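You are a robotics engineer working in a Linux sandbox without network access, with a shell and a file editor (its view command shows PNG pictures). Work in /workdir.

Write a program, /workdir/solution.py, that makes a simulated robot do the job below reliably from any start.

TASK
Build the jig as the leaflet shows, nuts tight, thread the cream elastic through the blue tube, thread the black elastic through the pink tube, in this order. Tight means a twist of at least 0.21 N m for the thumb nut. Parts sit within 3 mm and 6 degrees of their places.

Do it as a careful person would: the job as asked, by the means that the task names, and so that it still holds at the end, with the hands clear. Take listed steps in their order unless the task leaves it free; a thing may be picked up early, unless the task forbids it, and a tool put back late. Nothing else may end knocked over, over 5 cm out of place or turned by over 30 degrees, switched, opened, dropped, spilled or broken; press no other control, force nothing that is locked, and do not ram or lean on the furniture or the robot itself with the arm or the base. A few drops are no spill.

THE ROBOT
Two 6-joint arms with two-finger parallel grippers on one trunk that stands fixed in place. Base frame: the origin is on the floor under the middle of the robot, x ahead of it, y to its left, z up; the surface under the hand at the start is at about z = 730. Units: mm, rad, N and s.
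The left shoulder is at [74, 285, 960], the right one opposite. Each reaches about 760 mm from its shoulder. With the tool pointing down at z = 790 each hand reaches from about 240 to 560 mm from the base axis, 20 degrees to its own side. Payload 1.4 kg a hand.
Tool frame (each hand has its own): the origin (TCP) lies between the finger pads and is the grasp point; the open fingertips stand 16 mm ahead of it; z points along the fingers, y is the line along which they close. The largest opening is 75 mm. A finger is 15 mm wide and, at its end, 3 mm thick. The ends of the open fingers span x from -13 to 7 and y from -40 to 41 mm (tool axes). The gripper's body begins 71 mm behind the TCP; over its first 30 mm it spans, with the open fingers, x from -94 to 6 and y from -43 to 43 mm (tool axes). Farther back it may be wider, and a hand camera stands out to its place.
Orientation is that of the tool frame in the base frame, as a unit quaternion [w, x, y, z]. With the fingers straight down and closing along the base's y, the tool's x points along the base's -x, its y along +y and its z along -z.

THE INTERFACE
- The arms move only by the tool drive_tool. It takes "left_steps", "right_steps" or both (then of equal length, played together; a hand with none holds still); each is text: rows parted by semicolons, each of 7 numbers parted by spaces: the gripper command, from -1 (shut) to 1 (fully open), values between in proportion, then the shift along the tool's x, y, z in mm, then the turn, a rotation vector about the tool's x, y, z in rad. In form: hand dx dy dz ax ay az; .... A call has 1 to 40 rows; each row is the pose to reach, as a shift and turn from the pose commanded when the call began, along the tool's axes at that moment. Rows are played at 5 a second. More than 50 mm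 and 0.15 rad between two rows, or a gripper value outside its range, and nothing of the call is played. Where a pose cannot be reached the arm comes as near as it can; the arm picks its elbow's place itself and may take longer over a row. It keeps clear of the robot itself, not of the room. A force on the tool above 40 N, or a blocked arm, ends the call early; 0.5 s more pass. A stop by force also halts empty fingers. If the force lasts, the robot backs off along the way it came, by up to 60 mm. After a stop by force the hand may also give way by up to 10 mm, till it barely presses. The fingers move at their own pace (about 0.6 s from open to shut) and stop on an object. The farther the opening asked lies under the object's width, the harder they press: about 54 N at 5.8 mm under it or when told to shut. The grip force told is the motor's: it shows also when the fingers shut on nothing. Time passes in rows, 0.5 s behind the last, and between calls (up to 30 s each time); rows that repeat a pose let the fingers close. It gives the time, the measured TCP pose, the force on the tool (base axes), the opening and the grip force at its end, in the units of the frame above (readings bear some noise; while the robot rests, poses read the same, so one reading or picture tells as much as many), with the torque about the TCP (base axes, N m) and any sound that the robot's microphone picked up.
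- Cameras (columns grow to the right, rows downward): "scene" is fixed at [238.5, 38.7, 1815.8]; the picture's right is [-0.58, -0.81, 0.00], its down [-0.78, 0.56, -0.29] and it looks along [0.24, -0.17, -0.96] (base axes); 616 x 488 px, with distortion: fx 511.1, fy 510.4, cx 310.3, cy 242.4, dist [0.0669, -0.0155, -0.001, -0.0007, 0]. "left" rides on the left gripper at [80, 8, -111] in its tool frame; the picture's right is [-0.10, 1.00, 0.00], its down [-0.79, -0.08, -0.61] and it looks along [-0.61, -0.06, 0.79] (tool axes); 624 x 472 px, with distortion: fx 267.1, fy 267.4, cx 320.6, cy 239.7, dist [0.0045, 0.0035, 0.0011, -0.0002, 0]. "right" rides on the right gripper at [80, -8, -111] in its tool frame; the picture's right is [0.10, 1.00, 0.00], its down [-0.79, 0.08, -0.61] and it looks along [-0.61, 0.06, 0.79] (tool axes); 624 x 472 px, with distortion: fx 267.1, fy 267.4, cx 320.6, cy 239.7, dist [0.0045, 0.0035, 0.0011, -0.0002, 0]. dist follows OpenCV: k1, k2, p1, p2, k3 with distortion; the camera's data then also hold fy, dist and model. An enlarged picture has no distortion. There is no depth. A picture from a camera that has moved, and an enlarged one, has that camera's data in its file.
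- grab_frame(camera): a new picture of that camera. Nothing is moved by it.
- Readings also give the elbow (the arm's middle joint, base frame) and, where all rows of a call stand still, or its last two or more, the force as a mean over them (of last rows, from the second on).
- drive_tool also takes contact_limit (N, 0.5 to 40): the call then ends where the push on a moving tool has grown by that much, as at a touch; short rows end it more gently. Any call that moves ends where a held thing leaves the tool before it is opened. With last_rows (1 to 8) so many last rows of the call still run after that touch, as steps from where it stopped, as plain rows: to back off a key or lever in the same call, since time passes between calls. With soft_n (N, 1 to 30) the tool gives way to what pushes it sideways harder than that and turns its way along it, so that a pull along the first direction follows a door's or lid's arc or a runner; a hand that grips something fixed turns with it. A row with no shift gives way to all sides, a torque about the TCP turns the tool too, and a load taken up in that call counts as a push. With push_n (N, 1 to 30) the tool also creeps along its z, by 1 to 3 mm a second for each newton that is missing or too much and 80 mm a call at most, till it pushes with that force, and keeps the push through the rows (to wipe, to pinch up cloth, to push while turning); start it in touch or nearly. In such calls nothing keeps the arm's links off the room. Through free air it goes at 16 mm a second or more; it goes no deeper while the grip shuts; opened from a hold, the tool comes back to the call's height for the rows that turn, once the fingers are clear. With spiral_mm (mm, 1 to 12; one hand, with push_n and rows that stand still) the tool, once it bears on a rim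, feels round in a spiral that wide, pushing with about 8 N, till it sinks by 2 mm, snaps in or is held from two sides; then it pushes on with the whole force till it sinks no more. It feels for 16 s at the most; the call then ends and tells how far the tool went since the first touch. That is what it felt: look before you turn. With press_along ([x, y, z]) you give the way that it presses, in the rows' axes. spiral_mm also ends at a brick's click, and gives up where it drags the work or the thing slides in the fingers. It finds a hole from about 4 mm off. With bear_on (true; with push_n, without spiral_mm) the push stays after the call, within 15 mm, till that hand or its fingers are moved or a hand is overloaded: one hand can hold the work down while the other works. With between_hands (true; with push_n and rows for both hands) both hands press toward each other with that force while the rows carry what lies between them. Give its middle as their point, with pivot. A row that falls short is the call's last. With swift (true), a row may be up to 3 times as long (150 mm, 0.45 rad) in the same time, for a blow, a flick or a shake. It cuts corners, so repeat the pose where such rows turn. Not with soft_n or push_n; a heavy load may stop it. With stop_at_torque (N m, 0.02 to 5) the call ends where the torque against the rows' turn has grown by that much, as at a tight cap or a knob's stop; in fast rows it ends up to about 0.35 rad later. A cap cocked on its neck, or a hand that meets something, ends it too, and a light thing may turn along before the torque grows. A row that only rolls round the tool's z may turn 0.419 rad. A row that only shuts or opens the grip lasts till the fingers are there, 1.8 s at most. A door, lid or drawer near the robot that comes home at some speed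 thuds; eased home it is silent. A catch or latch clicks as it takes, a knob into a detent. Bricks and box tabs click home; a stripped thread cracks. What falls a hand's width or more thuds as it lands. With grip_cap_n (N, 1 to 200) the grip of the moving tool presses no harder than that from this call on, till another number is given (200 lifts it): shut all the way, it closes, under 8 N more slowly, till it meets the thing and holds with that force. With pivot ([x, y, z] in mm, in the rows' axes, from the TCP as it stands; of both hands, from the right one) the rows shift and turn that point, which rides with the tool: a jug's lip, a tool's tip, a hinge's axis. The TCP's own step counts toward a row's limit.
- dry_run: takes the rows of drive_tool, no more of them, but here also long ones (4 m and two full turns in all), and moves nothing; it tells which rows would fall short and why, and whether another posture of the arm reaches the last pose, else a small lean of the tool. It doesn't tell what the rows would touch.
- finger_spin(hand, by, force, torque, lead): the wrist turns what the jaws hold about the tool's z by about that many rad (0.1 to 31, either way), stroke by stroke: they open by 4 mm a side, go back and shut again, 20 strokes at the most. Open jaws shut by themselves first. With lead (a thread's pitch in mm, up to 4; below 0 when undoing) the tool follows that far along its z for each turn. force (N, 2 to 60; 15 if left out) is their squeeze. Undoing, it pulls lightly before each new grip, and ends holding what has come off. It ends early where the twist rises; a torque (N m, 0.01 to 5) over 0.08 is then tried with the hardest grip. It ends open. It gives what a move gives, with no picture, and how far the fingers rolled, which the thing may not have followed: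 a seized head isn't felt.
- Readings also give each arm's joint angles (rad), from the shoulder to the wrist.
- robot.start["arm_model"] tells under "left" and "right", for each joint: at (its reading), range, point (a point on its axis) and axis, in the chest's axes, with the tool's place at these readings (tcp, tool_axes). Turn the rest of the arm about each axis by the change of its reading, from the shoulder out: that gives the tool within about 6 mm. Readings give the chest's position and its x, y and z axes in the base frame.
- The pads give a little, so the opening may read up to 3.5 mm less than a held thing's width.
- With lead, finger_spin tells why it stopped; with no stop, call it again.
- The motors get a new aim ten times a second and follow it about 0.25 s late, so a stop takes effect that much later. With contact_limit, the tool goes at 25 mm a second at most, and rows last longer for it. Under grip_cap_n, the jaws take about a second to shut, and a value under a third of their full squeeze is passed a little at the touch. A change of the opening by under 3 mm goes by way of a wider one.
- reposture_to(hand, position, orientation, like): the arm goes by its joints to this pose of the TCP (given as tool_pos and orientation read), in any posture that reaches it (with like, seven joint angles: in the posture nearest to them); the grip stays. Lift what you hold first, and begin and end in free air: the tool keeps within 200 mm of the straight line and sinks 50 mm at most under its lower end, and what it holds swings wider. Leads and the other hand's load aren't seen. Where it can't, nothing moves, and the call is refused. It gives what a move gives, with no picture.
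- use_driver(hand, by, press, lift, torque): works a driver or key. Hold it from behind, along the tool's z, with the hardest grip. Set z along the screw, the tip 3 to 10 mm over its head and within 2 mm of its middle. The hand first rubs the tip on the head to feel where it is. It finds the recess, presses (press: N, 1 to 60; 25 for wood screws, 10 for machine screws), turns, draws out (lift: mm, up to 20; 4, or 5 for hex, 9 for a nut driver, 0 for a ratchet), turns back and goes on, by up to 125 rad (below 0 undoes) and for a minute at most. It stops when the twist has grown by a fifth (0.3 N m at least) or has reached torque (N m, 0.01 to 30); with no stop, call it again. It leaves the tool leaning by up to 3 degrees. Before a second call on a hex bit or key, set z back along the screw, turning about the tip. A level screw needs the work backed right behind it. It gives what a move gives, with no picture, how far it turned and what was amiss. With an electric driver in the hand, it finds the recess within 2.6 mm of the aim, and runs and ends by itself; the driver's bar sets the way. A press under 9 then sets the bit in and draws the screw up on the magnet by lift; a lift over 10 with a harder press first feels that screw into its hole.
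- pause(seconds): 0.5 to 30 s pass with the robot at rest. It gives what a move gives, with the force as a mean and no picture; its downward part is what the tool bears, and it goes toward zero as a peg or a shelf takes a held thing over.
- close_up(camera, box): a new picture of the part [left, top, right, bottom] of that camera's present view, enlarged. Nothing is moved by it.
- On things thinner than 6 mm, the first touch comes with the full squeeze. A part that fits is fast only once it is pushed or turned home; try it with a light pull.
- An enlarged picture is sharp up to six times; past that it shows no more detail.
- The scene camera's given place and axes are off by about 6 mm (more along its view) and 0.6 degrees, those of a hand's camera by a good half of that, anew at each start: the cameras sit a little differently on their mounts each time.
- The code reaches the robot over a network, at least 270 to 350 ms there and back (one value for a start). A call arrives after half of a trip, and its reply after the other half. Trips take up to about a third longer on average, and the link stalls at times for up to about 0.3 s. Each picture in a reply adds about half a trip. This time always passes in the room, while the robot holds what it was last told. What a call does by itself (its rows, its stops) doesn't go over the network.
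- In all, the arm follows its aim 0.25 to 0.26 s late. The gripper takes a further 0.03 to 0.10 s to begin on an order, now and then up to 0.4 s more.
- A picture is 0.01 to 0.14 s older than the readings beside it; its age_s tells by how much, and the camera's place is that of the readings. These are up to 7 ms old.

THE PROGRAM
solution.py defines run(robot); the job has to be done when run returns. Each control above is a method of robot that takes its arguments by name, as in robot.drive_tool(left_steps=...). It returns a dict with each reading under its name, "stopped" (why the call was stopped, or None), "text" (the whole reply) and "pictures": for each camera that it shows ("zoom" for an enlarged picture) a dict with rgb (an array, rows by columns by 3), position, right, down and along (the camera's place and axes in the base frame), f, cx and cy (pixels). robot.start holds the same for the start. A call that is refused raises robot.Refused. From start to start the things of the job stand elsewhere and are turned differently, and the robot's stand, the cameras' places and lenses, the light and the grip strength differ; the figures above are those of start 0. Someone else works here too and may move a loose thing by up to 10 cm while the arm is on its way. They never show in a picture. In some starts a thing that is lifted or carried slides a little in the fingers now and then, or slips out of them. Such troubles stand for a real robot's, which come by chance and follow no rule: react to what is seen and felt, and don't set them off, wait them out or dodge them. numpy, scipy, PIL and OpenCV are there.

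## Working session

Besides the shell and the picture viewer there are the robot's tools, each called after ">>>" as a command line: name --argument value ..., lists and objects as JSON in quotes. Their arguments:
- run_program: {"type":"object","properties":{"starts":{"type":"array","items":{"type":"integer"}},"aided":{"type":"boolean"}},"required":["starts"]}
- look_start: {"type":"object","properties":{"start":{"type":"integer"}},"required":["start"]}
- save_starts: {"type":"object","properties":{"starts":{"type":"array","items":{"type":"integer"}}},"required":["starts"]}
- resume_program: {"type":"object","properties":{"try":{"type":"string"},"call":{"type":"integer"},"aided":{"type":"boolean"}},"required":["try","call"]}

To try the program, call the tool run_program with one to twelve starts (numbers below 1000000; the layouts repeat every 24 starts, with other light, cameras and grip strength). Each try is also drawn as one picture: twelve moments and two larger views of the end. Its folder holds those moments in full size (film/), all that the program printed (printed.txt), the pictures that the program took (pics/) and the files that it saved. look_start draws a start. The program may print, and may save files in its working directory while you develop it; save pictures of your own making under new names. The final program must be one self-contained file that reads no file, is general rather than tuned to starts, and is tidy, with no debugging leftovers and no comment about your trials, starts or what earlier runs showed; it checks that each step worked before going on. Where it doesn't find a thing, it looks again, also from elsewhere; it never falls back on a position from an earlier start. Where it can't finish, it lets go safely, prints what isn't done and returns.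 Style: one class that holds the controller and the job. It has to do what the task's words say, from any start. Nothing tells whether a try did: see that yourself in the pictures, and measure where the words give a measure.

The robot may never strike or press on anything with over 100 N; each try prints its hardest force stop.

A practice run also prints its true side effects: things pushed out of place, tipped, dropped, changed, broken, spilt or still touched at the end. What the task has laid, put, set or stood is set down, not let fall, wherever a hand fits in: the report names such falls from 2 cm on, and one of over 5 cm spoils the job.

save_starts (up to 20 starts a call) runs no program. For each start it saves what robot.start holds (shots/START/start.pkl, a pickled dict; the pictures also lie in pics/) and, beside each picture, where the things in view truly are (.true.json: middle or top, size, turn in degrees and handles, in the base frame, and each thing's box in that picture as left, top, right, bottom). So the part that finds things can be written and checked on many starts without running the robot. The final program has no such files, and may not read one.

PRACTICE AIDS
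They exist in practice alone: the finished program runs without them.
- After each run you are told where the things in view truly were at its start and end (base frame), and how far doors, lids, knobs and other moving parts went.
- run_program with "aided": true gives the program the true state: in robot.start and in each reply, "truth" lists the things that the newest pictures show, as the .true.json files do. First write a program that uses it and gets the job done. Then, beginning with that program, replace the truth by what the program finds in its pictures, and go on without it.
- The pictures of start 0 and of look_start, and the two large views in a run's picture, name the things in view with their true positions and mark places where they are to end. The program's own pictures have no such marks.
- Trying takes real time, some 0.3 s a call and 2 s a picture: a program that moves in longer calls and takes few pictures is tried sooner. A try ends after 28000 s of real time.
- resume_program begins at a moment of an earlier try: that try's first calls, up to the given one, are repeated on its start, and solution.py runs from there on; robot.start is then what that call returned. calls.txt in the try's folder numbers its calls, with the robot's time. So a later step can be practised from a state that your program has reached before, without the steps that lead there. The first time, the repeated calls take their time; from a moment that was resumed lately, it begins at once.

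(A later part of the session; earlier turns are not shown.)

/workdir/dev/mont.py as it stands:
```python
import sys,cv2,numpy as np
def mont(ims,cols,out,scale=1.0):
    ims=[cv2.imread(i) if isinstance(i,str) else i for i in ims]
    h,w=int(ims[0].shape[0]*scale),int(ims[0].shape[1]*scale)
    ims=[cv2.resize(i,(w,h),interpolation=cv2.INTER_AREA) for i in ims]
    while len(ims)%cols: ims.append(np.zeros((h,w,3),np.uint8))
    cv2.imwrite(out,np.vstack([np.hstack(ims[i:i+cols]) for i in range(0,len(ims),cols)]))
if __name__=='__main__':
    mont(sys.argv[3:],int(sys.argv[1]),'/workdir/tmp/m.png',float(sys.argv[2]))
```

```bash
cd /workdir; cat dev/calib_job.py dev/pick.py dev/script.py
```

```text
    # ------------------------------------------------------------ getting to know the table

    def scan(self, hand, aside=0.0, farther=0.0):
        """Pictures of the whole of the table that this arm works on."""
        self.opening[hand], views = 0.0, []
        for outward, reach, height, tilt in SCAN[hand]:
            self.travel(hand, post(hand, outward + aside, reach + farther, height, tilt))
            views.append(self.look(hand))
        return views

    def calibrate(self, hand):
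        """See the base from many sides. Gives the evidence that its label is where the front is taken to be."""
        self.opening[hand], front, seen = 0.0, 0.0, 0
        for side, tilt, lean, distance in CALIBRATION[hand]:
            target = self.cal.base()[:3, 3] + 35 * UP
            side = bearing(hand, target)[0] + SIDE[hand] * np.radians(side)
            for T in (look_pose(hand, target, side, np.radians(tilt + less), distance + more, SIDE[hand] * lean * k)
                      for less, more, k in ((0, 0, 1), (0, 40, 1.3), (-10, 40, 1.3), (0, 70, 1.7))):
                if self.slack(hand, T) > 0.04 and self.clearance(hand, T, self.obstacles(hand)) > 25:
                    self.travel(hand, T)
                    view = self.look(hand, apply(self.cal.base(), SHAPES["base"].corners), 35 if seen < 3 else 15)
                    base = self.base_in(view, 1.0 if seen < 3 else 0.4)
                    if base is not None:
                        front, seen = front + front_evidence(view, base, self.things("base")), seen + 1
                    break
        if seen < 3:
            raise Trouble("the base wasn't seen often enough")
        return front

    def find_tips(self, hand):
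        """Measure where the fingertips lie in the camera's picture, with bare table behind them."""
        self.opening[hand], found, choices = 75.0, 0, []
        tips = np.array([(x, y, 15.0) for x in (-8, 20) for y in (-52, -38, -24, 24, 38, 52)])
        for outward in np.arange(-0.9, 0.9, 0.12):
            for reach, height, tilt in ((300, 900, 0), (380, 900, 0), (300, 900, 0.3), (380, 900, 0.3), (300, 960, 0.2)):
                T = post(hand, outward, reach, height, tilt)
                eye, ahead = apply(T, [80, 0, -111]), apply(T, tips)
                behind = [eye + (ahead - eye) * (z - eye[2]) / (ahead[:, 2:] - eye[2]) for z in (TABLE, TABLE + 45)]
                room = min(self.room_at(np.vstack(behind)).min(), self.spare(np.vstack(behind)).min(), 25)
                choices.append((0.02 * gap(T, self.tool(hand))[0] - room, T))
        for _, T in sorted(choices, key=lambda c: c[0])[:5]:
            if self.slack(hand, T) > 0.04 and self.clearance(hand, T, self.obstacles(hand), 75) > 20:
                self.travel(hand, T, hold=4)
                view = self.look(hand, apply(self.tool(hand), tips), 8)
                point = find_fingertips(view, self.width(hand))
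                if point is not None and self.cal.see_point(hand, point, TIP * [1, 0, 1], 0.5) < 5:
                    return

    def take_stock(self, views):
        """List the loose parts that the views show, and map where the table is bare."""
        for view in views:
            self.repose(view)
        self.parts = [p for p in self.parts if p.seat is not None or p in self.held.values()]
        fixed = self.things()
        for kind, count in KIT.items():
            ranked = []
            if sum(p.kind == kind for p in self.parts) < count:
                for fit in (fit for view in views for fit in find_loose(view, kind, fixed)):
                    shares = [colour_match(view, kind, fit.T, fixed)[0] for view in views]
                    ranked.append((fit.score + np.nanmean(shares) + 0.2 * fit.cover, fit.T))
            for merit, T in sorted(ranked, key=lambda r: -r[0]):
                apart = all(shape.distance(apply(inv(at), T[:3, 3:].T))[0] > 4 for shape, at in self.things())
                if merit > 0.9 and apart and len(self.of_kind(kind)) < count and self.stranger(kind, T, 34):
                    self.parts.append(Part(kind, T))
        self.map_table(views)

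    def of_kind(self, kind):
        return [p for p in self.parts if p.kind == kind]

    def stranger(self, kind, T, apart, *skip):
        """Whether no listed part of that kind lies so near to T."""
        return all(gap(p.T, T)[0] > apart for p in self.of_kind(kind) if p not in skip)

    def map_table(self, views):
        bare, hidden, other = (np.zeros(GRID.shape[:2], bool) for _ in range(3))
        for view in views:
            known = np.zeros(view.own.shape, bool)
            for shape, T in self.things():
                known |= view.silhouette(shape, T, 10)
            uv = view.project(GRID)
            inside = view.open_at(uv) & (apply(inv(view.cam), GRID)[..., 2] > 50)
            green = view.at(view.colour("table"), uv) > 0.3
            bare |= inside & green
            hidden |= inside & view.at(known, uv)
            other |= inside & ~green & ~view.at(known, uv)
        free = cv2.medianBlur((bare | hidden & ~other).astype(np.uint8), 3)
        self.room = 5 * cv2.distanceTransform(free, cv2.DIST_L2, 5)
        shut = cv2.erode((other & ~bare).astype(np.uint8), np.ones((13, 5), np.uint8), anchor=(2, 0)) > 0
        shut &= GRID[..., 0] > 620
        foot = np.array([GRID[column.argmax(), j] for j, column in enumerate(shut.T) if column.any()]).reshape(-1, 3)
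        self.fixtures = np.vstack([foot + [0.25 * z + 10, 0, z] for z in range(0, 270, 12)])

    def room_at(self, points):
        """How far the points lie, on the table, from its edge and from all that is no known part."""
        ij = np.rint((np.asarray(points)[..., :2] - GRID[0, 0, :2]) / 5).astype(int)
        ij = np.clip(ij, 0, np.array(self.room.shape) - 1)
        return self.room[ij[..., 0], ij[..., 1]]

    def spare(self, points, *skip):
        """How far the points lie, seen from above, from the known things."""
        cloud = np.vstack([apply(T, shape.cloud[::5]) for shape, T in self.things(*skip)] + [np.zeros((1, 3))])
        return cKDTree(cloud[:, :2]).query(np.asarray(points)[..., :2])[0]

    def locate_base(self, views):
        """Find the base afresh, keeping its front where that is known."""
        for view in sorted(views, key=lambda v: -v.colour("wood")[40:300, 150:474].sum()):
            self.repose(view)
            fit = spot_base(view)
            if fit is not None:
                T = fit.T
                if self.base_known and T[:3, 0] @ self.cal.base()[:3, 0] < 0:
                    T = T @ pose(rz(np.pi))
                self.cal.set_base(T)
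                self.base_known = True
                self.base_in(view)
                return
        raise Trouble("the base wasn't found")

    def survey(self):
        self.park("left")
        views = self.scan("right")
        self.locate_base(views)
        self.take_stock(views)
        front = self.calibrate("right")
        if front < 0:
            self.cal.x[32] += np.pi
        self.take_stock(views)
        self.find_tips("right")
        if len(self.parts) < sum(KIT.values()):
            self.recount()

    def recount(self):
        """Look the table over again, from other places than before."""
        self.rounds += 1
        views = self.scan("right", 0.13 * (-1) ** self.rounds, 25.0 * (self.rounds % 3 - 1))
        self.locate_base(views)
        self.take_stock(views)

    # ------------------------------------------------------------ taking and setting down

    def grasps(self, part, T, to_fit):
        """Ways to take the part at T, as tool pose, opening and cost: to fit it, or just to move it."""
        kind, middle, found = part.kind, T[:3, 3], []
        upright = abs(T[2, 2]) > 0.7
        around = np.arange(24) * np.pi / 12

        def add(side, tilt, touch, opening, cost=0.0, pad=(0, 0, 10)):
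            R = hand_frame(side, np.radians(tilt))
            G = pose(R, touch - R @ pad)
            found.append((moved(G, max(TABLE + 2.5 - apply(G, hand_corners(opening))[:, 2].min(), 0) * UP), opening, cost))

        if kind == "bar":
            axis = azimuth(T[:3, 0])
            for side in (axis, axis + np.pi):
                if to_fit:
                    add(side, 0, middle, 42)
                    continue
                for tilt in (0, -20, -40, -55):
                    for skew in (0, -0.4, 0.4, -0.8, 0.8):
                        for along in (0, 30):
                            add(side + skew, tilt, middle + along * heading(side), 42 + 41 * abs(skew),
                                8 * abs(skew) + along / 15)
        elif kind == "nut":
            for side in around:
                for tilt in (0,) if to_fit else (0, -20, -40, -50):
                    add(side, tilt, middle, 54)
        elif not upright:
            for side in azimuth(T[:3, 2]) + np.array([0, np.pi]):
                for tilt in (0, -15) if to_fit else (0, -20, -40):
                    if kind == "pipe" and to_fit:
                        add(side, -tilt, middle - 28 * heading(side) - 4 * UP, 48, pad=(7, 0, 16))
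                    else:
                        add(side, tilt, middle - 5 * UP, 48 if kind == "pipe" else 68, pad=(0, 0, 14))
                        for skew in () if to_fit else (-0.4, 0.4):
                            add(side + skew, tilt, middle - 5 * UP, 75, 4, pad=(0, 0, 14))
        else:
            for side in around:
                if not to_fit:
                    for tilt in (0, -20, -40, -55):
                        add(side, tilt, middle + (26 if kind == "pipe" else 6) * UP, 55 if kind == "pipe" else 72)
                elif kind == "pipe":
                    for tilt in (-65, -72, -58):
                        add(side, tilt, middle + 28 * UP - 4 * heading(side), 55, abs(tilt + 65) / 5, (7, 0, 16))
                else:
                    add(side, -55, middle + 10 * heading(side), 72, pad=(0, 0, 0))
        return found

    def best_grasp(self, hand, grasps, points, rise=55.0):
        """The grasp with the most room and reach: its room, tool pose and opening, or None."""
        q, ranked, best = self.joints(hand), [], (-np.inf, None)
        for G, opening, cost in grasps:
            reach = min(self.slack(hand, G), self.slack(hand, moved(G, rise * UP)) + 0.02)
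            if reach > 0.07:
                ranked.append((25 * min(reach, 0.3) - cost - np.abs(inverse(hand, G) - q).max(), G, opening))
        for merit, G, opening in sorted(ranked, key=lambda r: -r[0]):
            if merit + 14 < best[0]:
                break
            room = min(self.clearance(hand, moved(G, z * UP), points, opening, TABLE - 20) for z in (0, rise / 2, rise))
            merit += min(room, 14) - 30 * (room < 4)
            if merit > best[0]:
                best = merit, (room, G, opening)
        return best[1]

    def sight(self, hand, part, low=False):
        """Look at the part where it is expected and correct its pose. False where it isn't there."""
        view, others = self.look(hand, apply(part.T, part.shape.corners), 28), self.things(part)
        spread = spread_for(part.kind, part.T, 2.5, 2.0) if low else spread_for(part.kind, part.T, 6.0, 1.0)
        T = best_shift(view, part.shape, part.T, 14, others, level=not low)[1]
        fits = [refine([view], part.shape, start, spread, 4, others) for start in (part.T, T)]
        fit = max(fits, key=lambda f: f.score)
        fit = refine([view], part.shape, fit.T, spread, 2, others)
        if fit.score > 0.5 and colour_match(view, part.kind, fit.T, others)[0] > 0.2:
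            part.T = level(fit.T, part.T)
            return True
        return False

    def search(self, hand, part):
        """Find a part that isn't where it was: first nearby, then all over the table."""
        for distance, steep in ((300, 1.1), (380, 0.9)):
            self.viewpoint(hand, np.r_[part.T[:2, 3], TABLE + 10], distance, steep=steep)
            fits = find_loose(self.look(hand), part.kind, self.things(part))
            fits = [f for f in fits if f.score > 0.55 and self.stranger(part.kind, f.T, 30, part)]
            if fits and gap(fits[0].T, part.T)[0] < 220:
                part.T = fits[0].T
                return
        self.recount()
        raise Trouble("the " + NAMES[part.kind] + " wasn't where it had been")

    def pick(self, hand, part, to_fit):
        """Take the part up. False where no grasp serves."""
        seen = False
        for _ in range(5):
            choice = self.best_grasp(hand, self.grasps(part, part.T, to_fit), self.obstacles(hand, part))
            if choice is None or choice[0] < 4:
                return False
            _, G, self.opening[hand] = choice
            before, low = part.T, G[2, 2] > -0.85
            if low and not seen:
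                self.viewpoint(hand, part.T[:3, 3], 210, azimuth(apply(G, [80, 0, -111]) - G[:3, 3]), 0.85)
                seen = self.sight(hand, part)
                if not seen:
                    self.search(hand, part)
                continue
            self.travel(hand, moved(G, (40 if low else 55) * UP), hold=3)
            if not self.sight(hand, part, low):
                seen = False
                self.search(hand, part)
                continue
            G = part.T @ inv(before) @ G
            if gap(before, part.T)[0] > 12 or gap(before, part.T)[1] > 0.2 or self.slack(hand, G) < 0.03:
                continue
            if self.close_on(hand, part, G):
                return True
            seen = False
        raise Trouble("the " + NAMES[part.kind] + " couldn't be taken up")

    def close_on(self, hand, part, G):
        self.follow(hand, [moved(G, z * UP) for z in (36, 22, 10, 0)], hold=3)
        if gap(self.tool(hand), G)[0] < 7:
            self.settle(hand, G)
            grip, opening = inv(self.tool(hand)) @ part.T, self.opening[hand]
            if 0.75 < self.fingers(hand, 0) / GRIPPED[part.kind] < 1.9:
                self.held[hand], self.in_hand[hand] = part, squared(grip, part.kind)
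                self.line(hand, moved(G, 30 * UP))
                self.check_hold(hand)
                return True
            self.fingers(hand, opening)
        self.line(hand, moved(G, 55 * UP))
        return False

    def let_go(self, hand, opening, back):
        """Open the fingers and draw the hand back by that shift."""
        part, T = self.held[hand], self.tool(hand)
        self.fingers(hand, opening)
        if part:
            part.T, self.held[hand] = T @ self.in_hand[hand], None
        self.line(hand, moved(T, back), hold=0)

    def free_spot(self, hand, part, rest):
        """A pose on the table for the held part, resting as in rest, handy and out of the base's way."""
        cells = GRID[::3, ::3].reshape(-1, 3)
        reach = np.linalg.norm(cells[:, :2] - shoulder(hand)[:2], axis=1)
        cells = cells[(reach > 250) & (reach < 430) & (self.room_at(cells) > 40) & (cells[:, 1] < 0)]
        site, points = self.cal.base() if self.site is None else self.site, self.obstacles(hand, part)
        way = np.array([B[:2, 3] for B in straight(self.cal.base(), site)])
        local = np.abs(apply(inv(site), cells))
        merit = np.minimum(self.spare(cells, part), 110) + 0.5 * np.minimum(self.room_at(cells), 80)
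        merit -= 0.08 * np.linalg.norm(cells - rest[:3, 3], axis=1)
        merit -= 2 * np.maximum(165 - cKDTree(way).query(cells[:, :2])[0], 0)
        merit -= 40 * (part.kind in ("pipe", "blue", "pink")) * (local[:, :2] < [260, 120]).all(1)
        facing = azimuth((rest @ inv(self.in_hand[hand]))[:3, 0])
        for cell in cells[np.argsort(-merit)[:60:2]]:
            for turn in (0, 0.5, -0.5, 1.0, -1.0, 1.5, -1.5):
                spin = rz(bearing(hand, cell)[0] + np.pi + turn - facing)
                T = pose(spin @ rest[:3, :3], [*cell[:2], rest[2, 3]])
                G, cloud = T @ inv(self.in_hand[hand]), part.points(T)[::5]
                if (min(self.slack(hand, moved(G, z * UP)) for z in (0, 50)) > 0.08
                        and self.spare(cloud, part).min() > 25 and self.room_at(cloud).min() > 15
                        and not in_the_way(cloud, straight(self.cal.base(), site))
                        and self.clearance(hand, G, points, 75, TABLE - 20) > 10):
                    return T
        raise Trouble("no free place for the " + NAMES[part.kind])

    def put_down(self, hand):
        """Set the held part down on a free place, the way up that it was taken."""
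        part = self.held[hand]
        rest = self.free_spot(hand, part, part.T)
        G = rest @ inv(self.in_hand[hand])
        self.travel(hand, moved(G, 30 * UP))
        self.check_hold(hand)
        self.follow(hand, [moved(G, z * UP) for z in (16, 6, 1, -2.5)], touching=True, hold=3)
        self.let_go(hand, min(self.width(hand) + 24, 75), 60 * UP)
        part.T = pose(rest[:3, :3], [*part.T[:2, 3], rest[2, 3]])

    def shift(self, part):
        """Move a part to a free place; where it is hemmed in, its nearest neighbour instead."""
        near = sorted((p for p in self.parts if p.seat is None), key=lambda p: gap(p.T, part.T)[0])
        for p in near[:3]:
            if self.pick("right", p, False):
                return self.put_down("right")
        raise Trouble("the " + NAMES[part.kind] + " can't be reached")

    def take(self, kind):
        """Take up a loose part of that kind so that it can be fitted."""
        for _ in range(4):
            loose = [p for p in self.of_kind(kind) if p.seat is None]
            if not loose:
                self.recount()
                continue
            loose.sort(key=lambda p: bearing("right", p.T[:3, 3])[1])
            for part in loose:
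                if self.pick("right", part, True):
                    return part
            self.shift(loose[0])
        raise Trouble("no " + NAMES[kind] + " could be taken up")

    def make_room(self, poses, opening):
        """Move the loose parts away that the right hand would meet in these poses."""
        for part in [p for p in self.parts if p.seat is None]:
            if min(self.clearance("right", T, part.points(), opening) for T in poses) < 10:
                self.shift(part)

    # ------------------------------------------------------------ moving the base within reach

    def reach_at(self, B):
        """Least joint slack over the poses that the job needs with the base at B."""
        d = heading(exit_side(B))
        least = min(self.slack("right", B @ T) for y in (-LANE_Y, LANE_Y) for T in pipe_poses(y))
        for s in (-1, 1):
            if least > 0:
                lane = s * LANE_Y * np.array([0, 1, 0])
                least = min(
                    least, max(min(self.slack("right", B @ T) for T in tube_poses(s * LANE_Y, a)) for a in (0, np.pi)),
                    *(self.slack("right", B @ pose(hand_frame(robot_side(B) + a), [s * STUD_X, 0, 135])) for a in (-1, 0, 1)),
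                    *(self.slack("left", B @ pose(hand_frame(azimuth(-d), -0.6), lane - x * d + 75 * UP)) for x in (50, 190)),
                    *(self.slack("right", B @ pose(hand_frame(azimuth(-d), -0.1), lane + x * d + 62 * UP)) for x in (62, 270)))
        return least

    def on_table(self, B, margin):
        """Whether the base at B, and the strip where the bodkins come out, lie on bare table."""
        strip = [x * heading(exit_side(B)) + [0, y, 0] for x in (100, 200, 300) for y in (-LANE_Y, LANE_Y)]
        return self.room_at(apply(B, np.vstack([FOOTPRINT, strip]))).min() >= margin

    def choose_site(self):
        """Where the base is to stand, and the parts that are in its way there."""
        now, loose = self.cal.base(), [(p, p.points()[::7]) for p in self.parts if p.seat is None]
        sites = [pose(rz(yaw), [x, y, TABLE]) for x in range(340, 470, 15) for y in range(-260, -100, 15)
                 for turn in np.radians(np.arange(88, 135, 8)) for yaw in (turn, turn - np.pi)]
        best, tight = (np.inf, None, []), min(self.room_at(apply(now, FOOTPRINT)).min(), 10)
        for effort, B in sorted(((0.1 * gap(now, B)[0] + 25 * gap(now, B)[1], B) for B in sites), key=lambda s: s[0]):
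            if effort > best[0]:
                break
            if not self.on_table(B, 15) or sum(in_the_way(c, [B]) for _, c in loose) * 50 + effort > best[0]:
                continue
            way, reach = drag_path(now, B), self.reach_at(B)
            if reach > 0.15 and all(self.room_at(apply(T, FOOTPRINT)).min() >= tight for T in way):
                blocking = [p for p, cloud in loose if in_the_way(cloud, way)]
                cost = effort + 50 * len(blocking) + 200 * max(0.3 - reach, 0)
                cost += sum(25 for p, c in loose if p.kind == "pipe" and p not in blocking
                            and (np.abs(apply(inv(B), p.T[:3, 3])[:2]) < [200, 110]).all())
                best = min(best, (cost, B, blocking), key=lambda b: b[0])
        if best[1] is None:
            raise Trouble("no place for the base within reach")
        return best[1:]

    def look_at_base(self, hand="right", doubt=0.4, toward=None):
        """Measure the base again; where it isn't found, look for it all over the table."""
        for distance in (290, 380):
            self.viewpoint(hand, self.cal.base()[:3, 3] + 35 * UP, distance, toward)
            view = self.look(hand, apply(self.cal.base(), SHAPES["base"].corners), distance - 260)
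            base = self.base_in(view, doubt)
            if base is not None:
                return view, base
            doubt = 1.0
        self.locate_base(self.scan("right"))
        raise Trouble("the base wasn't where it had been")

    def drag(self, site):
        """Slide the base toward the site, by a rail or, where that is out of reach, by a stud."""
        hand, now = "right", self.cal.base()
        points, best = self.obstacles(hand, "base"), (0.0, None)
        holds = [(side, 46.5, 38.0) for side in (-np.pi / 2, np.pi / 2)]
        holds += [(side, 61.0, 30.0) for side in np.arange(12) * np.pi / 6]
        for side, depth, opening in holds:
            way = drag_path(now, site if depth < 50 else pose(now[:3, :3], now[:3, 3] * 0.4 + site[:3, 3] * 0.6))
            for x in (-STUD_X, STUD_X):
                for tilt in (-25, -10, -40):
                    R = hand_frame(side, np.radians(tilt))
                    grip = pose(R, [x, 0, 0] - R @ [0, 0, 10] * [1, 1, 0])
                    grip[2, 3] = depth - apply(grip, hand_corners(opening))[:, 2].min()
                    if min(self.slack(hand, moved(now @ grip, z * UP)) for z in (0, 65)) < 0.07:
                        continue
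                    n, least = 0, 0.3
                    for B in way:
                        least_here = self.slack(hand, moved(B @ grip, 20 * UP))
                        if least_here < 0.07 or self.clearance(hand, B @ grip, points, opening) < 6:
                            break
                        n, least = n + 1, min(least, least_here)
                    merit = n / len(way) * (1.0 if depth < 50 else 0.35) + 0.2 * least * (n > 0)
                    if merit > best[0]:
                        best = merit, (grip, opening, way[:n])
        if best[1] is None:
            raise Trouble("the base can't be reached")
        grip, self.opening[hand], way = best[1]
        self.travel(hand, moved(now @ grip, 65 * UP), hold=3)
        base = self.base_in(self.look(hand, apply(now, SHAPES["base"].corners)), 0.3)
        if base is None or gap(base, now)[0] > 15:
            return
        G = base @ grip
        self.follow(hand, [moved(G, z * UP) for z in (48, 30, 14, 0)], hold=3)
        if gap(self.tool(hand), G)[0] < 7 and self.fingers(hand, 0) > 4:
            grip = inv(base) @ self.tool(hand)
            self.follow(hand, [moved(B @ grip, 20 * UP) for B in [base] + way], touching=True, step=18, hold=3)
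            got = level(self.tool(hand) @ inv(grip), base)
            beyond = moved(between(got, way[-1], 1.9) @ grip, 20 * UP)
            if self.slack(hand, beyond) > 0.03:
                self.follow(hand, [beyond], touching=True, step=12, hold=3)
            self.line(hand, self.tool(hand), touching=True)
            self.cal.set_base(level(self.tool(hand) @ inv(grip), base))
        self.let_go(hand, best[1][1], 70 * UP)

    def set_base_right(self):
        """Bring the base to where both arms can work on it."""
        for _ in range(8):
            now = self.cal.base()
            if self.reach_at(now) > 0.1 and self.on_table(now, 5):
                self.site = None
                return
            self.site, blocking = self.choose_site()
            if blocking:
                self.shift(blocking[0])
            else:
                self.drag(self.site)
                self.look_at_base(doubt=1.0)
        raise Trouble("the base couldn't be brought within reach")

RESUME = None


def script(job):
    job.survey()
    job.set_base_right()
```

```bash
cd /workdir; cat dev/vision.py dev/detect.py
```

```text
# ---------------------------------------------------------------- pictures and model fitting

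def ramp(x, lo, hi):
    return np.clip((x - lo) / (hi - lo), 0, 1)


def twist(d):
    return pose(rot(d[3:]), d[:3])


def untwist(T):
    return np.r_[T[:3, 3], rotvec(T[:3, :3])]


def camera_pose(picture):
    u, _, vt = np.linalg.svd(np.array([picture["right"], picture["down"], picture["along"]]).T)
    return pose(u @ vt, picture["position"])


class View:
    """One undistorted picture of a hand camera. cam is the camera's pose in the base frame."""

    def __init__(self, picture, hand, joints, opening, mount, cam, table=None):
        self.rgb, self.f = picture["rgb"], picture["f"]
        self.centre = np.array([picture["cx"], picture["cy"]])
        self.size = np.array(self.rgb.shape[1::-1])
        self.hand, self.joints, self.cam, self.mount = hand, joints, cam, mount
        self.soft = float(np.clip(self.f / 900, 0.6, 1.3))
        self.log = np.log(cv2.GaussianBlur(self.rgb.astype(np.float32), (0, 0), self.soft) + 10)
        self.own = np.zeros(self.rgb.shape[:2], np.uint8)
        for hull in gripper_hulls(opening):
            uv = np.clip(self.pixels(apply(inv(mount), hull)), -2e4, 2e4)
            cv2.fillConvexPoly(self.own, cv2.convexHull(uv.astype(np.int32)), 1)
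        self.own = cv2.dilate(self.own, np.ones((2 * int(self.f / 150) + 3,) * 2, np.uint8))
        self.table = self.table_tint() if table is None else table
        self.maps = {}

    @property
    def tool(self):
        return self.cam @ inv(self.mount)

    def pixels(self, in_camera):
        return self.centre + self.f * in_camera[..., :2] / np.maximum(in_camera[..., 2:], 1.0)

    def project(self, points):
        return self.pixels(apply(inv(self.cam), points))

    def rays(self, uv):
        d = (np.asarray(uv, float) - self.centre) / self.f
        return np.concatenate([d, np.ones_like(d[..., :1])], -1) @ self.cam[:3, :3].T

    def on_level(self, uv, z):
        d = self.rays(uv)
        return self.cam[:3, 3] + d * ((z - self.cam[2, 3]) / np.minimum(d[..., 2:], -1e-3))

    def open_at(self, uv, border=3):
        inside = ((uv >= border) & (uv < self.size - 1 - border)).all(-1)
        return inside & (self.at(self.own, uv) == 0)

    def at(self, image, uv):
        ij = np.clip(np.rint(uv), 0, self.size - 1).astype(int)
        return image[ij[..., 1], ij[..., 0]]

    def table_tint(self):
        """The table top's colour, as log ratios of red and blue to green."""
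        uv = np.argwhere(self.own == 0)[::17, ::-1]
        spot = self.on_level(uv, TABLE)
        middle = (np.abs(spot[:, :2] - [460, -200]) < [190, 420]).all(1)
        tint = self.at(self.log[..., [0, 2]] - self.log[..., 1:2], uv[middle] if middle.sum() > 200 else uv)
        usual = np.median(tint, 0)
        for width in (0.15, 0.06):
            usual = np.median(tint[np.abs(tint - usual).max(1) < width], 0)
        return usual

    def contrast(self):
        """Each pixel's red and blue tint and its darkness, as log ratios to the bare table around it."""
        if "contrast" not in self.maps:
            green = self.log[..., 1]
            raw = np.dstack([self.log[..., 0] - green, self.log[..., 2] - green, -green])
            small = raw[2::4, 2::4]
            bare = (self.own[2::4, 2::4] == 0) & (np.linalg.norm(small[..., :2] - self.table, axis=2) < 0.09)
            usual = np.r_[self.table, np.percentile(small[bare, 2] if bare.sum() > 30 else small[..., 2], 40)]
            depth = np.clip(self.cam[2, 3] - TABLE, 150, 400)
            weight = bare & (small[..., 2] < usual[2] + 0.45)
            for _ in range(2):
                sums = cv2.GaussianBlur(np.dstack([small * weight[..., None], weight]).astype(np.float32), (0, 0),
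                                        min(7 * self.f / depth, 25))
                ground = ((sums[..., :3] + 0.03 * usual) / (sums[..., 3:] + 0.03)).astype(np.float32)
                weight = bare & (np.abs(small - ground) < [0.04, 0.04, 0.2]).all(2)
            self.maps["contrast"] = (raw - cv2.resize(ground, tuple(self.size))).transpose(2, 0, 1)
        return self.maps["contrast"]

    def colour(self, name):
        """How much (0 to 1) each pixel looks like that colour or thing."""
        if name not in self.maps:
            a, b, dark = self.contrast()
            self.maps[name] = {
                "table": lambda: ramp(np.hypot(a, b), 0.11, 0.05) * ramp(dark, 0.8, 0.55),
                "blue": lambda: ramp(b - a, 0.3, 0.75) * ramp(-a, 0.05, 0.25),
                "pink": lambda: ramp(a, 0.2, 0.5) * ramp(b, 0.1, 0.3),
                "red": lambda: ramp(a, 0.45, 0.9) * ramp(a - b, 0.4, 0.7) * ramp(b, -0.15, 0.05),
                "yellow": lambda: ramp(-b, 0.25, 0.65) * ramp(-b - a, -0.12, 0.12),
                "wood": lambda: ramp(a, 0.18, 0.3) * ramp(-b, -0.05, 0.05) * ramp(a + b, -0.12, 0.05),
                "bar": lambda: ramp(b, 0.02, 0.07) * ramp(np.abs(a - 0.05), 0.18, 0.12) * ramp(dark, 0.8, 0.6),
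                "pipe": lambda: ramp(dark + b, 0.35, 0.7) * ramp(np.hypot(a - 0.05, b - 0.12), 0.33, 0.25),
            }[name]().astype(np.float32)
        return self.maps[name]

    def silhouette(self, shape, T, grow=0.0):
        """Mask of the shape's convex outline, widened by grow (mm)."""
        corners = apply(inv(self.cam) @ T, shape.corners)
        mask = np.zeros_like(self.own)
        if corners[:, 2].min() > 10:
            ring = cv2.convexHull(np.clip(self.pixels(corners) * 8, -1e5, 1e5).astype(np.int32))
            cv2.fillConvexPoly(mask, ring, 1, shift=3)
            width = int(round(2 * abs(grow) * self.f / corners[:, 2].mean()))
            if width:
                cv2.polylines(mask, [ring], True, int(grow > 0), min(width, 250), shift=3)
        return mask > 0

    def field(self):
        """Edge directions as a complex field at twice their angle, of length 1 on clear edges."""
        if "field" not in self.maps:
            gx, gy = (cv2.Sobel(self.log, cv2.CV_32F, i, 1 - i) / 8 for i in (1, 0))
            total = (gx * gx + gy * gy).sum(2) + (0.025 / self.soft) ** 2
            pair = np.dstack([(gx * gx - gy * gy).sum(2) / total, 2 * (gx * gy).sum(2) / total])
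            pair[self.own > 0] = 0
            self.maps["field"] = cv2.GaussianBlur(pair, (0, 0), 1.2 * self.soft).view(np.complex64)[..., 0]
        return self.maps["field"]

    def edges_near(self, image, uv, normal, reach, least):
        """Offset along each normal of the likeliest edge within reach, and whether there is one."""
        gap = max(0.5, reach / 16)
        s = np.arange(-int(reach / gap) - 3, int(reach / gap) + 4) * gap
        side = normal[:, ::-1] * [-1, 1]
        profile = 0
        for k in (-1.5, 0, 1.5):
            grid = (uv[:, None] + s[:, None] * normal[:, None] + k * self.soft * side[:, None]).astype(np.float32)
            profile = profile + cv2.remap(image, grid[..., 0], grid[..., 1], cv2.INTER_LINEAR,
                                          borderMode=cv2.BORDER_REPLICATE) / 3
        drop = (profile[:, :-2] - profile[:, 2:]) * self.soft / min(2 * gap, 2.5 * self.soft)
        g, s = (np.linalg.norm(drop, axis=2) if drop.ndim == 3 else drop), s[1:-1]
        peak = (g[:, 1:-1] >= g[:, 2:]) & (g[:, 1:-1] > g[:, :-2]) & (g[:, 1:-1] > least)
        merit = peak * np.minimum(g[:, 1:-1], 6 * least) * np.exp(-(s[1:-1] / reach) ** 2)
        row, i = np.arange(len(uv)), merit.argmax(1) + 1
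        before, top, after = g[row, i - 1], g[row, i], g[row, i + 1]
        fine = np.clip(0.5 * (before - after) / np.minimum(before - 2 * top + after, -1e-9), -0.5, 0.5)
        return s[i] + gap * fine, merit.max(1) > 0


class Fit:
    """A shape's pose from its edges. score: share of the visible edge samples that were matched."""

    def __init__(self, T, score=0.0, count=0, cover=0.0, information=None):
        self.T, self.score, self.count, self.cover, self.information = T, score, count, cover, information


def visible_edges(view, shape, T, others=()):
    """Edge samples (shape's frame), their pixels and outward normals, which are outline, share seen."""
    local = inv(view.cam) @ T
    eye = inv(local)[:3, 3]
    lines = shape.lines[~shape.hides(shape.lines[:, :3], eye, 0.3)]
    outline = shape.outline(eye)
    if len(shape.hulls) > 1:
        outline = outline[(np.abs(outline[:, 5]) > 0.5) | (outline[:, 2] > STUD_TOP - 2)]
        outline = outline[~shape.hides(outline[:, :3], eye, 0.5)]
    edges = np.vstack([lines, outline])
    near = apply(local, edges[:, :3])
    uv = view.pixels(near)
    along = view.pixels(apply(local, edges[:, :3] + edges[:, 3:] * 0.1)) - uv
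    length = np.linalg.norm(along, axis=1)
    normal = along[:, ::-1] * [1, -1] / np.maximum(length, 1e-9)[:, None]
    usable = length * near[:, 2] > 0.02 * view.f
    seen = usable & view.open_at(uv) & (near[:, 2] > 20)
    for other, place in others:
        back = inv(place)
        seen &= ~other.hides(apply(back @ T, edges[:, :3]), apply(back, view.cam[:3, 3]), -0.7)
    is_outline = np.arange(len(edges)) >= len(lines)
    return edges[seen, :3], uv[seen], normal[seen], is_outline[seen], seen.sum() / max(usable.sum(), 1)


def refine(views, shape, T, sigma, reach, others=()):
    """Fit the pose, within sigma (mm and rad, the shape's axes) of T; reach (mm) bounds the edge search."""
    start, prior = T, 1 / np.square(sigma)
    fit = Fit(T)
    for stage in range(7):
        span = reach * 0.62 ** stage
        matched, count, cover = [], 0, 0.0
        for view in views:
            P, uv, normal, is_outline, seen = visible_edges(view, shape, T, others)
            if len(P) < 6:
                continue
            scale = view.f / np.median(apply(inv(view.cam) @ T, P)[:, 2])
            loose = np.where(is_outline & (shape.colour in ("blue", "pink")), max(1.2 * scale, 1.0), 0.0)
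            pixels = max(span * scale, 2.5 * view.soft)
            offset, found = view.edges_near(view.log, uv, normal, pixels, 0.016)
            if shape.colour and is_outline.any():
                offset[is_outline], found[is_outline] = view.edges_near(
                    view.colour(shape.colour), uv[is_outline], normal[is_outline], pixels + 2 * loose.max(), 0.05)
            noise = np.maximum(max(0.7 * view.soft, 0.2 * scale), loose)
            matched.append((view, P[found], (uv + offset[:, None] * normal)[found], normal[found], noise[found],
                            np.maximum(noise[found], pixels / 4)))
            count, cover = count + len(P), max(cover, seen)
        if not matched:
            return Fit(T)
        for _ in range(3):
            H, g, hits = np.zeros((6, 6)), np.zeros(6), 0
            for view, P, target, normal, noise, width in matched:
                local = inv(view.cam) @ T
                X = apply(local, P)
                r = ((view.pixels(X) - target) * normal).sum(1)
                pull = np.column_stack([normal, -(normal * X[:, :2]).sum(1) / X[:, 2]]) * view.f / X[:, 2:]
                pull = pull @ local[:3, :3]
                J = np.hstack([pull, np.cross(P, pull)])
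                w = 1 / (1 + (r / width) ** 2) ** 2 / (4 * noise ** 2)
                H, g, hits = H + (J.T * w) @ J, g + J.T @ (w * r), hits + (np.abs(r) < 1.5 * noise).sum()
            T = T @ twist(-np.linalg.solve(H + np.diag(prior), g + prior * untwist(inv(start) @ T)))
        fit = Fit(T, hits / count, count, cover, H)
    return fit


def best_shift(view, shape, T, reach, others=(), level=False):
    """Slide the shape over the picture by up to reach (mm) to where edges agree best: merit, pose."""
    P, uv, normal, _, _ = visible_edges(view, shape, T, others)
    if len(P) < 6:
        return 0.0, T
    middle = apply(T, P.mean(0))
    depth = apply(inv(view.cam), middle)[2]
    n = int(min(reach * view.f / depth, 120)) + 1
    field = np.pad(view.field(), n)
    total = np.zeros((2 * n + 1,) * 2, np.complex64)
    weights = ((normal[:, 0] - 1j * normal[:, 1]) ** 2).astype(np.complex64)
    for (u, v), w in zip(np.rint(uv).astype(int), weights):
        total += w * field[v:v + 2 * n + 1, u:u + 2 * n + 1]
    v, u = np.unravel_index(total.real.argmax(), total.shape)
    goal = view.project(middle) + [u - n, v - n]
    moved = view.on_level(goal, middle[2]) if level else view.cam[:3, 3] + depth * view.rays(goal)
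    return total.real.max() / len(P), pose(T[:3, :3], T[:3, 3] + moved - middle)


def find_base(view, guess, doubt, others=()):
    """The base's pose in this view; doubt (0 to 1) tells how rough the guess is."""
    shape, loose = SHAPES["base"], [15] * 3 + [0.06] * 3
    if doubt < 0.1:
        fit = refine([view], shape, guess, [3] * 3 + [0.008] * 3, 4, others)
        if fit.score > 0.62:
            return fit
    toward = guess[:3, 3] - view.cam[:3, 3]
    tries = [best_shift(view, shape, pose(guess[:3, :3] @ rz(turn), guess[:3, 3] + far * toward),
                        12 + 35 * doubt, others)
             for turn in ((0, -0.06, 0.06) if doubt > 0.5 else (0,))
             for far in ((0, -0.04, 0.04, -0.08, 0.08) if doubt > 0.5 else (0, -0.03, 0.03))]
    best = Fit(guess)
    for _, T in sorted(tries, key=lambda t: -t[0])[:5]:
        for reach in (8, 4, 2):
            fit = refine([view], shape, T, loose, reach, others)
            T = fit.T
        best = max(best, fit, key=lambda f: f.score)
        if best.score > 0.7:
            break
    return best


# ---------------------------------------------------------------- finding things

TIP = np.array([6.8, 1.5, 13.5])


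def find_fingertips(view, opening):
    """The point midway between the open fingertips in the camera's frame, or None."""
    light = view.log.mean(2)
    to_camera = inv(view.mount)
    rays = []
    for s in (-1, 1):
        tip = TIP * [1, s, 1] + [0, s * opening / 2, 0]
        at, beside = view.pixels(apply(to_camera, [tip, tip + [0, 1, 0]]))
        scale = np.linalg.norm(beside - at)
        across = (beside - at) / scale
        v, u = np.mgrid[:view.size[1], :view.size[0]]
        x, y = ((u - at[0]) * d[0] / scale + (v - at[1]) * d[1] / scale for d in (across, across[::-1] * [1, -1]))
        near = (np.abs(x) < 16) & (np.abs(y) < 14)
        low, high = np.percentile(light[near], [5, 75])
        dark = near & (light < np.log(0.5 * np.exp(low) + 0.5 * np.exp(high)))
        count, label = cv2.connectedComponents(dark.astype(np.uint8))
        root = label[dark & (y < -12)]
        if high - low < 0.5 or not len(root):
            return None
        finger = label == np.bincount(root).argmax()
        top = np.sort(y[finger])[-3:].mean()
        cap, neck = finger & (y > top - 1.2), finger & (np.abs(y - top + 4) < 0.5)
        if not neck.any() or not 4 < np.ptp(x[neck]) < 9 or np.ptp(x[cap]) > 5.5:
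            return None
        uv = at + scale * (x[cap].mean() * across + top * across[::-1] * [1, -1])
        rays.append(np.r_[(uv - view.centre) / view.f, 1.0])
    gap = to_camera[:3, 1] * (opening + 2 * TIP[1])
    depth = np.linalg.lstsq(np.column_stack([-rays[0], rays[1]]), gap, rcond=None)[0]
    return (depth[0] * rays[0] + depth[1] * rays[1]) / 2


LYING = ry(np.pi / 2)
LOOKS = {"blue": "blue", "pink": "pink", "nut": "yellow", "pipe": "pipe", "bar": "bar", "red": "red",
         "yellow": "yellow"}
REST = {"blue": [(np.eye(3), 24), (LYING, 22)], "pink": [(np.eye(3), 24), (LYING, 22)],
        "pipe": [(np.eye(3), 44), (LYING, 12.5)], "nut": [(np.eye(3), 8), (rx(np.pi), 8)],
        "bar": [(np.eye(3), 6), (rx(np.pi / 2), 8)]}
ON_TABLE = [8, 8, 0.7, 0.01, 0.01, 0.01]


def blobs(view, colour, least):
    """Masks of the patches of a colour that cover at least so many square mm."""
    mask = ((view.colour(colour) > 0.5) & (view.own == 0)).astype(np.uint8)
    mask = cv2.morphologyEx(mask, cv2.MORPH_CLOSE, np.ones((3, 3), np.uint8))
    count, label, stats, middle = cv2.connectedComponentsWithStats(mask)
    for i in range(1, count):
        spot = view.on_level(middle[i], TABLE + 10)
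        depth = apply(inv(view.cam), spot)[2]
        if 120 < spot[0] < 830 and abs(spot[1]) < 850 and stats[i, 4] * (depth / view.f) ** 2 > least:
            yield label == i, middle[i]


def long_axis(points):
    """Azimuth along which the points spread most."""
    v = np.linalg.eigh(np.cov(points[:, :2].T))[1][:, 1]
    return np.arctan2(v[1], v[0])


def colour_match(view, kind, T, others=()):
    """How much more of the part's colour lies inside its outline than around it; the table's share there."""
    shape, free = SHAPES[kind], view.own == 0
    behind = np.zeros_like(free)
    for other, place in others:
        if other is SHAPES["base"]:
            behind |= view.silhouette(other, place, 2)
        elif np.linalg.norm(place[:3, 3] - T[:3, 3]) < 150:
            free = free & ~view.silhouette(other, place, 2)
    core = free & view.silhouette(shape, T, -1)
    rim = free & view.silhouette(shape, T, 9) & ~view.silhouette(shape, T, 4)
    if core.sum() < 10 or rim.sum() < 10:
        return np.nan, 0.0
    colour = view.colour(LOOKS[kind])
    return colour[core].mean() - colour[rim].mean(), np.maximum(view.colour("table"), behind)[rim].mean()


def spread_for(kind, T, place=8.0, height=0.7, turn=0.15, tilt=0.01):
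    """Prior spread, in the part's own axes, of a part that rests on something level."""
    upright = np.abs(T[2, :3]) > 0.7
    spin = np.where(upright, turn, tilt)
    if kind not in ("bar", "red", "yellow"):
        spin[2] = 1e-3
    return np.r_[np.where(upright, height, place), spin]


def find_loose(view, kind, others=()):
    """Fits, best first, of what may be a part of this kind resting on the table."""
    shape, found = SHAPES[kind], []
    for mask, middle in blobs(view, LOOKS[kind], 150):
        axis = long_axis(view.on_level(np.argwhere(mask)[:, ::-1], TABLE + 10))
        tries = []
        for R, height in REST[kind]:
            turns = (0, 0.8, 1.6, 2.4) if R is LYING and kind != "pipe" else (0,)
            for turn in turns:
                T = pose(rz(axis + turn) @ R, view.on_level(middle, TABLE + height))
                drawn = view.silhouette(shape, T) & (view.own == 0)
                if (drawn & mask).sum() > 0.3 * (drawn | mask).sum():
                    tries.append((best_shift(view, shape, T, 14, others, level=True)[1], R[2, 2] > 0.9))
        for T, usual in tries:
            fit = refine([view], shape, T, spread_for(kind, T), 4, others)
            colour, ground = colour_match(view, kind, fit.T, others)
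            if fit.score > 0.35 and colour > 0.25 and ground > 0.6 and fit.cover > 0.45:
                fit.score = (fit.score + colour) / 2 - 0.1 * (not usual)
                found.append(fit)
    return sorted(found, key=lambda f: -f.score)


def spot_base(view, others=()):
    """Fit of the base with no guess of its place, or None."""
    shape, tries = SHAPES["base"], []
    for mask, middle in blobs(view, "wood", 3000):
        for turn in np.arange(0, np.pi, np.pi / 18):
            T = pose(rz(turn), view.on_level(middle, TABLE + 30) - 30 * UP)
            drawn = view.silhouette(shape, T) & (view.own == 0)
            if (drawn & mask).sum() > 0.3 * (drawn | mask).sum():
                tries.append(best_shift(view, shape, T, 35, others))
    best = Fit(None)
    for _, T in sorted(tries, key=lambda t: -t[0])[:4]:
        best = max(best, find_base(view, T, 1.0, others), key=lambda f: f.score)
        if best.score > 0.7:
            break
    return best if best.score > 0.55 and best.cover > 0.6 else None


def front_evidence(view, T, others=()):
    """Above zero where the white FRONT label is on the -y side of the base posed so, below where on +y."""
    total = 0.0
    for s in (-1, 1):
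        face = np.array([(x, s * 80.2, z) for x in np.linspace(-58, 58, 59) for z in (13, 15, 17)])
        points, eye = apply(T, face), view.cam[:3, 3]
        uv = view.project(points)
        seen = view.open_at(uv)
        for other, place in others:
            seen &= ~other.hides(apply(inv(place), points), apply(inv(place), eye), -2)
        middle, ends = seen & (np.abs(face[:, 0]) < 29), seen & (np.abs(face[:, 0]) > 38)
        if s * unit(eye - points.mean(0)) @ T[:3, 1] > 0.3 and middle.sum() > 40 and ends.sum() > 20:
            warmth = view.at(view.log[..., 0] - view.log[..., 2], uv)
            total += -s * np.clip((np.median(warmth[ends]) - np.median(warmth[middle])) / 0.15 - 1, -1, 1)
    return total
```

```bash
cd /workdir; cat dev/trace.py dev/show.py dev/load.py
```

```text
# ================================================================ DEV ONLY
import pickle, sys, time, os, traceback, functools
np.set_printoptions(precision=1, suppress=True, linewidth=200)
DEV = dict(depth=0, calls=0, views=[], clock=0.0, job=None)


def brief(v):
    if isinstance(v, np.ndarray) and v.shape == (4, 4):
        return "[%.1f %.1f %.1f|z %.2f %.2f %.2f]" % (*v[:3, 3], *v[:3, 2])
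    if isinstance(v, Part): return v.kind + "@%.0f,%.0f" % tuple(v.T[:2, 3])
    if isinstance(v, View): return "v%d" % v.n
    if isinstance(v, Fit): return "fit(%.2f n%d c%.2f %s)" % (v.score, v.count, v.cover, brief(v.T))
    if isinstance(v, (float, np.floating)): return "%.2f" % v
    if isinstance(v, np.ndarray): return str(v) if v.size <= 6 else "arr"
    if isinstance(v, (list, tuple)): return "(" + ",".join(brief(x) for x in v) + ")" if len(v) <= 4 else "list%d" % len(v)
    if callable(v): return "fn"
    return str(v)[:60]


def say(*a):
    print("%6.1f #%d" % (DEV["clock"], DEV["calls"]), " " * DEV["depth"], *[x if isinstance(x, str) else brief(x) for x in a])


class Spy:
    def __init__(self, robot):
        self.r, self.start, self.Refused = robot, robot.start, robot.Refused

    def __getattr__(self, name):
        def call(**kw):
            r = getattr(self.r, name)(**kw)
            DEV["calls"] += 1
            DEV["clock"] = r.get("clock", DEV["clock"])
            if r.get("truth"): DEV["truth"] = r["truth"]
            odd = [l for l in r["text"].split("\n") if not l.startswith(("left_", "right_", "chest", "clock", "taken", "truth")) and "joints allow" not in l]
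            if odd and name not in ("close_up", "dry_run"): say("  TEXT", name, " | ".join(odd)[:420])
            return r
        return call


QUIET = "reading joints tool width play things obstacles clearance slack raised sweep route repose loads room_at spare check_hold follow resync grasps of_kind stranger reach_at on_table".split()


def traced(name, fn):
    @functools.wraps(fn)
    def inner(self, *a, **k):
        leaf = name in ("look", "line", "settle", "fingers", "base_in", "travel")
        t0 = time.process_time()
        if not leaf: say(name, *a)
        DEV["depth"] += 1
        try:
            r = fn(self, *a, **k)
        except Trouble as e:
            DEV["depth"] -= 1
            say("!!", name, str(e)); raise
        DEV["depth"] -= 1
        if name == "look":
            r.n = len(DEV["views"]); r.fits = []; DEV["views"].append(r); r.call = DEV["calls"]; r.truth = DEV.get("truth"); r.width = self.width(a[0]); r.things = [(k, T.copy()) for sh, T in self.things() for k in SHAPES if SHAPES[k] is sh]
            say("look", a[0], r, "zoom %.1f" % (r.f / 267), "cpu %.1f" % (time.process_time() - t0))
        elif name in ("line", "travel", "settle"):
            now = self.tool(a[0])
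            say(name, a[0], a[1], "off", now[:3, 3] - a[1][:3, 3], "%.1fdeg" % np.degrees(gap(now, a[1])[1]), "F", np.array(self.reply[a[0] + "_contact_force"]), "w", self.width(a[0]), "->", r, *(["cpu %.1f" % (time.process_time() - t0)] if name == "travel" else []))
        elif name == "base_in":
            say(name, *a, "->", None if r is None else untwist(inv(self.cal.base()) @ r) * [1, 1, 1, 57, 57, 57], a[0].fits[-1][2] if a[0].fits else None, "cpu %.1f" % (time.process_time() - t0))
        elif leaf or r is not None:
            say(name, *(a if leaf else ()), "->", r)
        if name in CHECKPOINTS: checkpoint(self, name)
        return r
    return inner


CHECKPOINTS = ("survey", "set_base_right", "lay_tube", "slide_pipe", "fit_bar", "screw_nut", "thread")
_refine = refine


def refine(views, shape, T, *a, **k):
    f = _refine(views, shape, T, *a, **k)
    for v in views:
        if hasattr(v, "fits"): v.fits.append(([n for n in SHAPES if SHAPES[n] is shape][0], inv(v.cam) @ f.T, f))
    return f


def checkpoint(job, name):
    state = {k: v for k, v in job.__dict__.items() if k not in ("robot", "reply")}
    for p in job.parts: p.shape = None
    parts = list(job.parts)
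    state["parts"] = [dict(p.__dict__) for p in parts]
    for p in job.parts: p.shape = SHAPES[p.kind]
    state["cal"] = job.cal.__dict__; state["held"] = {h: None for h in SIDE}
    state["reply"] = {k: v for k, v in job.reply.items() if k != "pictures"}
    pickle.dump(state, open("state_%d.pkl" % (DEV["calls"] + DEV.get("first", 0)), "wb"))
    say("CHECKPOINT", name, DEV["calls"] + DEV.get("first", 0)); dump()


def restore(robot, path):
    job = Job.__new__(Job); state = pickle.load(open(path, "rb")); job.__dict__.update(state)
    job.robot = robot; job.cal = Calibration.__new__(Calibration); job.cal.__dict__.update(state["cal"])
    job.parts = []
    for d in state["parts"]:
        p = Part(d["kind"], d["T"]); p.__dict__.update(d); p.shape = SHAPES[p.kind]; job.parts.append(p)
    DEV["first"] = int(path.split("_")[-1][:-4])
    return job


def dump():
    os.makedirs("views", exist_ok=True)
    for v in DEV["views"]:
        if not getattr(v, "dumped", False) and (v is not DEV["views"][-1] or DEV.get("end")):
            pickle.dump(dict(png=cv2.imencode(".png", v.rgb)[1], f=v.f, centre=v.centre, hand=v.hand, joints=v.joints, cam=v.cam, mount=v.mount, table=v.table, width=v.width, truth=v.truth, things=v.things,
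                             fits=[(k, T, f.score) for k, T, f in v.fits]), open("views/%d.pkl" % v.n, "wb"))
            v.dumped = True
    DEV["views"] = [v if i >= len(DEV["views"]) - 8 or not getattr(v, "dumped", False) else Gone for i, v in enumerate(DEV["views"])]


class Gone: dumped = True


for _n, _f in list(Job.__dict__.items()):
    if callable(_f) and not _n.startswith("_") and _n not in QUIET:
        setattr(Job, _n, traced(_n, _f))


def run(robot):
    sys.stdout = open("log.txt", "w", buffering=1)
    spy = Spy(robot)
    try:
        if RESUME and "pictures" in robot.start and robot.start.get("clock", 1) > 0 or RESUME and "clock" not in robot.start:
            job = restore(spy, "/workdir/runs/" + RESUME)
        else:
            job = Job(spy)
        DEV["job"] = job
        script(job)
    except Exception:
        print(traceback.format_exc())
    DEV["end"] = True; dump()
    if DEV["job"]:
        j = DEV["job"]; say("END cpu %.0f" % time.process_time(), *j.parts[:4]); say(*j.parts[4:]); say("base", j.cal.base(), np.degrees(j.cal.x[32]), "x", np.degrees(j.cal.x[:6]), j.cal.x[9:12])
"""show.py run n1 n2 ... [-s scale] [-c cols] [-r raw]: overlay the last fit of each kind on the saved views -> tmp/m.png"""
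import sys
exec(open('/workdir/dev/load.py').read())
if __name__=='__main__':
    a=sys.argv[1:]; opt={'-s':0.8,'-c':3,'-r':0}
    for k in opt:
        if k in a: i=a.index(k); opt[k]=float(a[i+1]); del a[i:i+2]
    ims=[]; d=None
    for x in a:
        if not x.lstrip('-').isdigit(): d=rundir(x); continue
        n=int(x)
        if n<0: n+=len(glob.glob(d+'/views/*.pkl'))
        v=loadview(d,n); last={}
        for k,T,s in v.fits: last[k]=(T,s)
        im=v.rgb[...,::-1].copy() if opt['-r'] else overlay(v,[(SHAPES[k],v.cam@T) for k,(T,s) in last.items()])
        cv2.putText(im,'%s v%d '%(d.split('/')[-1],n)+' '.join('%s %.2f'%(k,s) for k,(T,s) in last.items()),(4,462),0,0.55,(255,255,255),2); ims.append(im)
    mont(ims,min(int(opt['-c']),len(ims)),'/workdir/tmp/m.png',opt['-s'])
import sys,pickle,time,glob
sys.path.insert(0,'/workdir/dev')
from mont import mont
for _f in ('kin','shapes','vision','calib'): exec(compile(open(f'/workdir/dev/{_f}.py').read(),_f+'.py','exec'))
import os
if os.path.exists('/workdir/dev/detect.py'): exec(compile(open('/workdir/dev/detect.py').read(),'detect.py','exec'))
np.set_printoptions(precision=2,suppress=True,linewidth=170)
def rd(r,h):
    w,x,y,z=r[h+'_orientation']; return pose(Rotation.from_quat([x,y,z,w]).as_matrix(),r[h+'_tool_pos'])
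def mounts(d):
    _s=pickle.load(open('/workdir/shots/%s/start.pkl'%d.split('start')[-1],'rb'))
    return {h:inv(rd(_s,h))@camera_pose(_s['pictures'][h]) for h in SIDE}
def loadcal(d):
    cal=Calibration(mounts(d)); cal.x,cal.P=pickle.load(open(d+'/cal.pkl','rb')); return cal
def mkview(s,cal,table=None):
    h=s['cam']; q=inverse(h,camera_pose(s['pic'])@inv(cal.given[h]))
    return View(s['pic'],h,q,s['read'][h+'_width'],cal.mount(h),cal.camera(h,q),table)
def overlay(v,items,own=True):
    im=v.rgb[...,::-1].copy()
    if own: cv2.drawContours(im,cv2.findContours(v.own,cv2.RETR_LIST,cv2.CHAIN_APPROX_NONE)[0],-1,(255,0,255),1)
    for sh,T in items:
        for u in visible_edges(v,sh,T)[1]: cv2.circle(im,tuple((u*16).astype(int)),12,(0,0,255) if sh.colour=='yellow' else (0,255,255),-1,cv2.LINE_AA,4)
    return im
def truthT(t): return pose(rz(np.radians(t['yaw'])),[*t['centre'][:2],730 if t['name']=='jig base' else t['centre'][2]])
def rundir(x):
    if x.startswith('s'): return sorted(glob.glob('/workdir/runs/*_start%s'%x[1:])+glob.glob('/workdir/runs/*_start%s_*'%x[1:]))[-1]
    return sorted(glob.glob('/workdir/runs/'+x[1:]+'*'))[-1]
def loadview(d,n):
    s=pickle.load(open('%s/views/%d.pkl'%(d,n),'rb'))
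    v=View(dict(rgb=cv2.imdecode(s['png'],1),f=s['f'],cx=s['centre'][0],cy=s['centre'][1]),s['hand'],s['joints'],s['width'],s['mount'],s['cam'],s['table'])
    v.fits,v.truth,v.width,v.things=s['fits'],s['truth'],s['width'],[(SHAPES[k],T) for k,T in s['things']]
    return v
```

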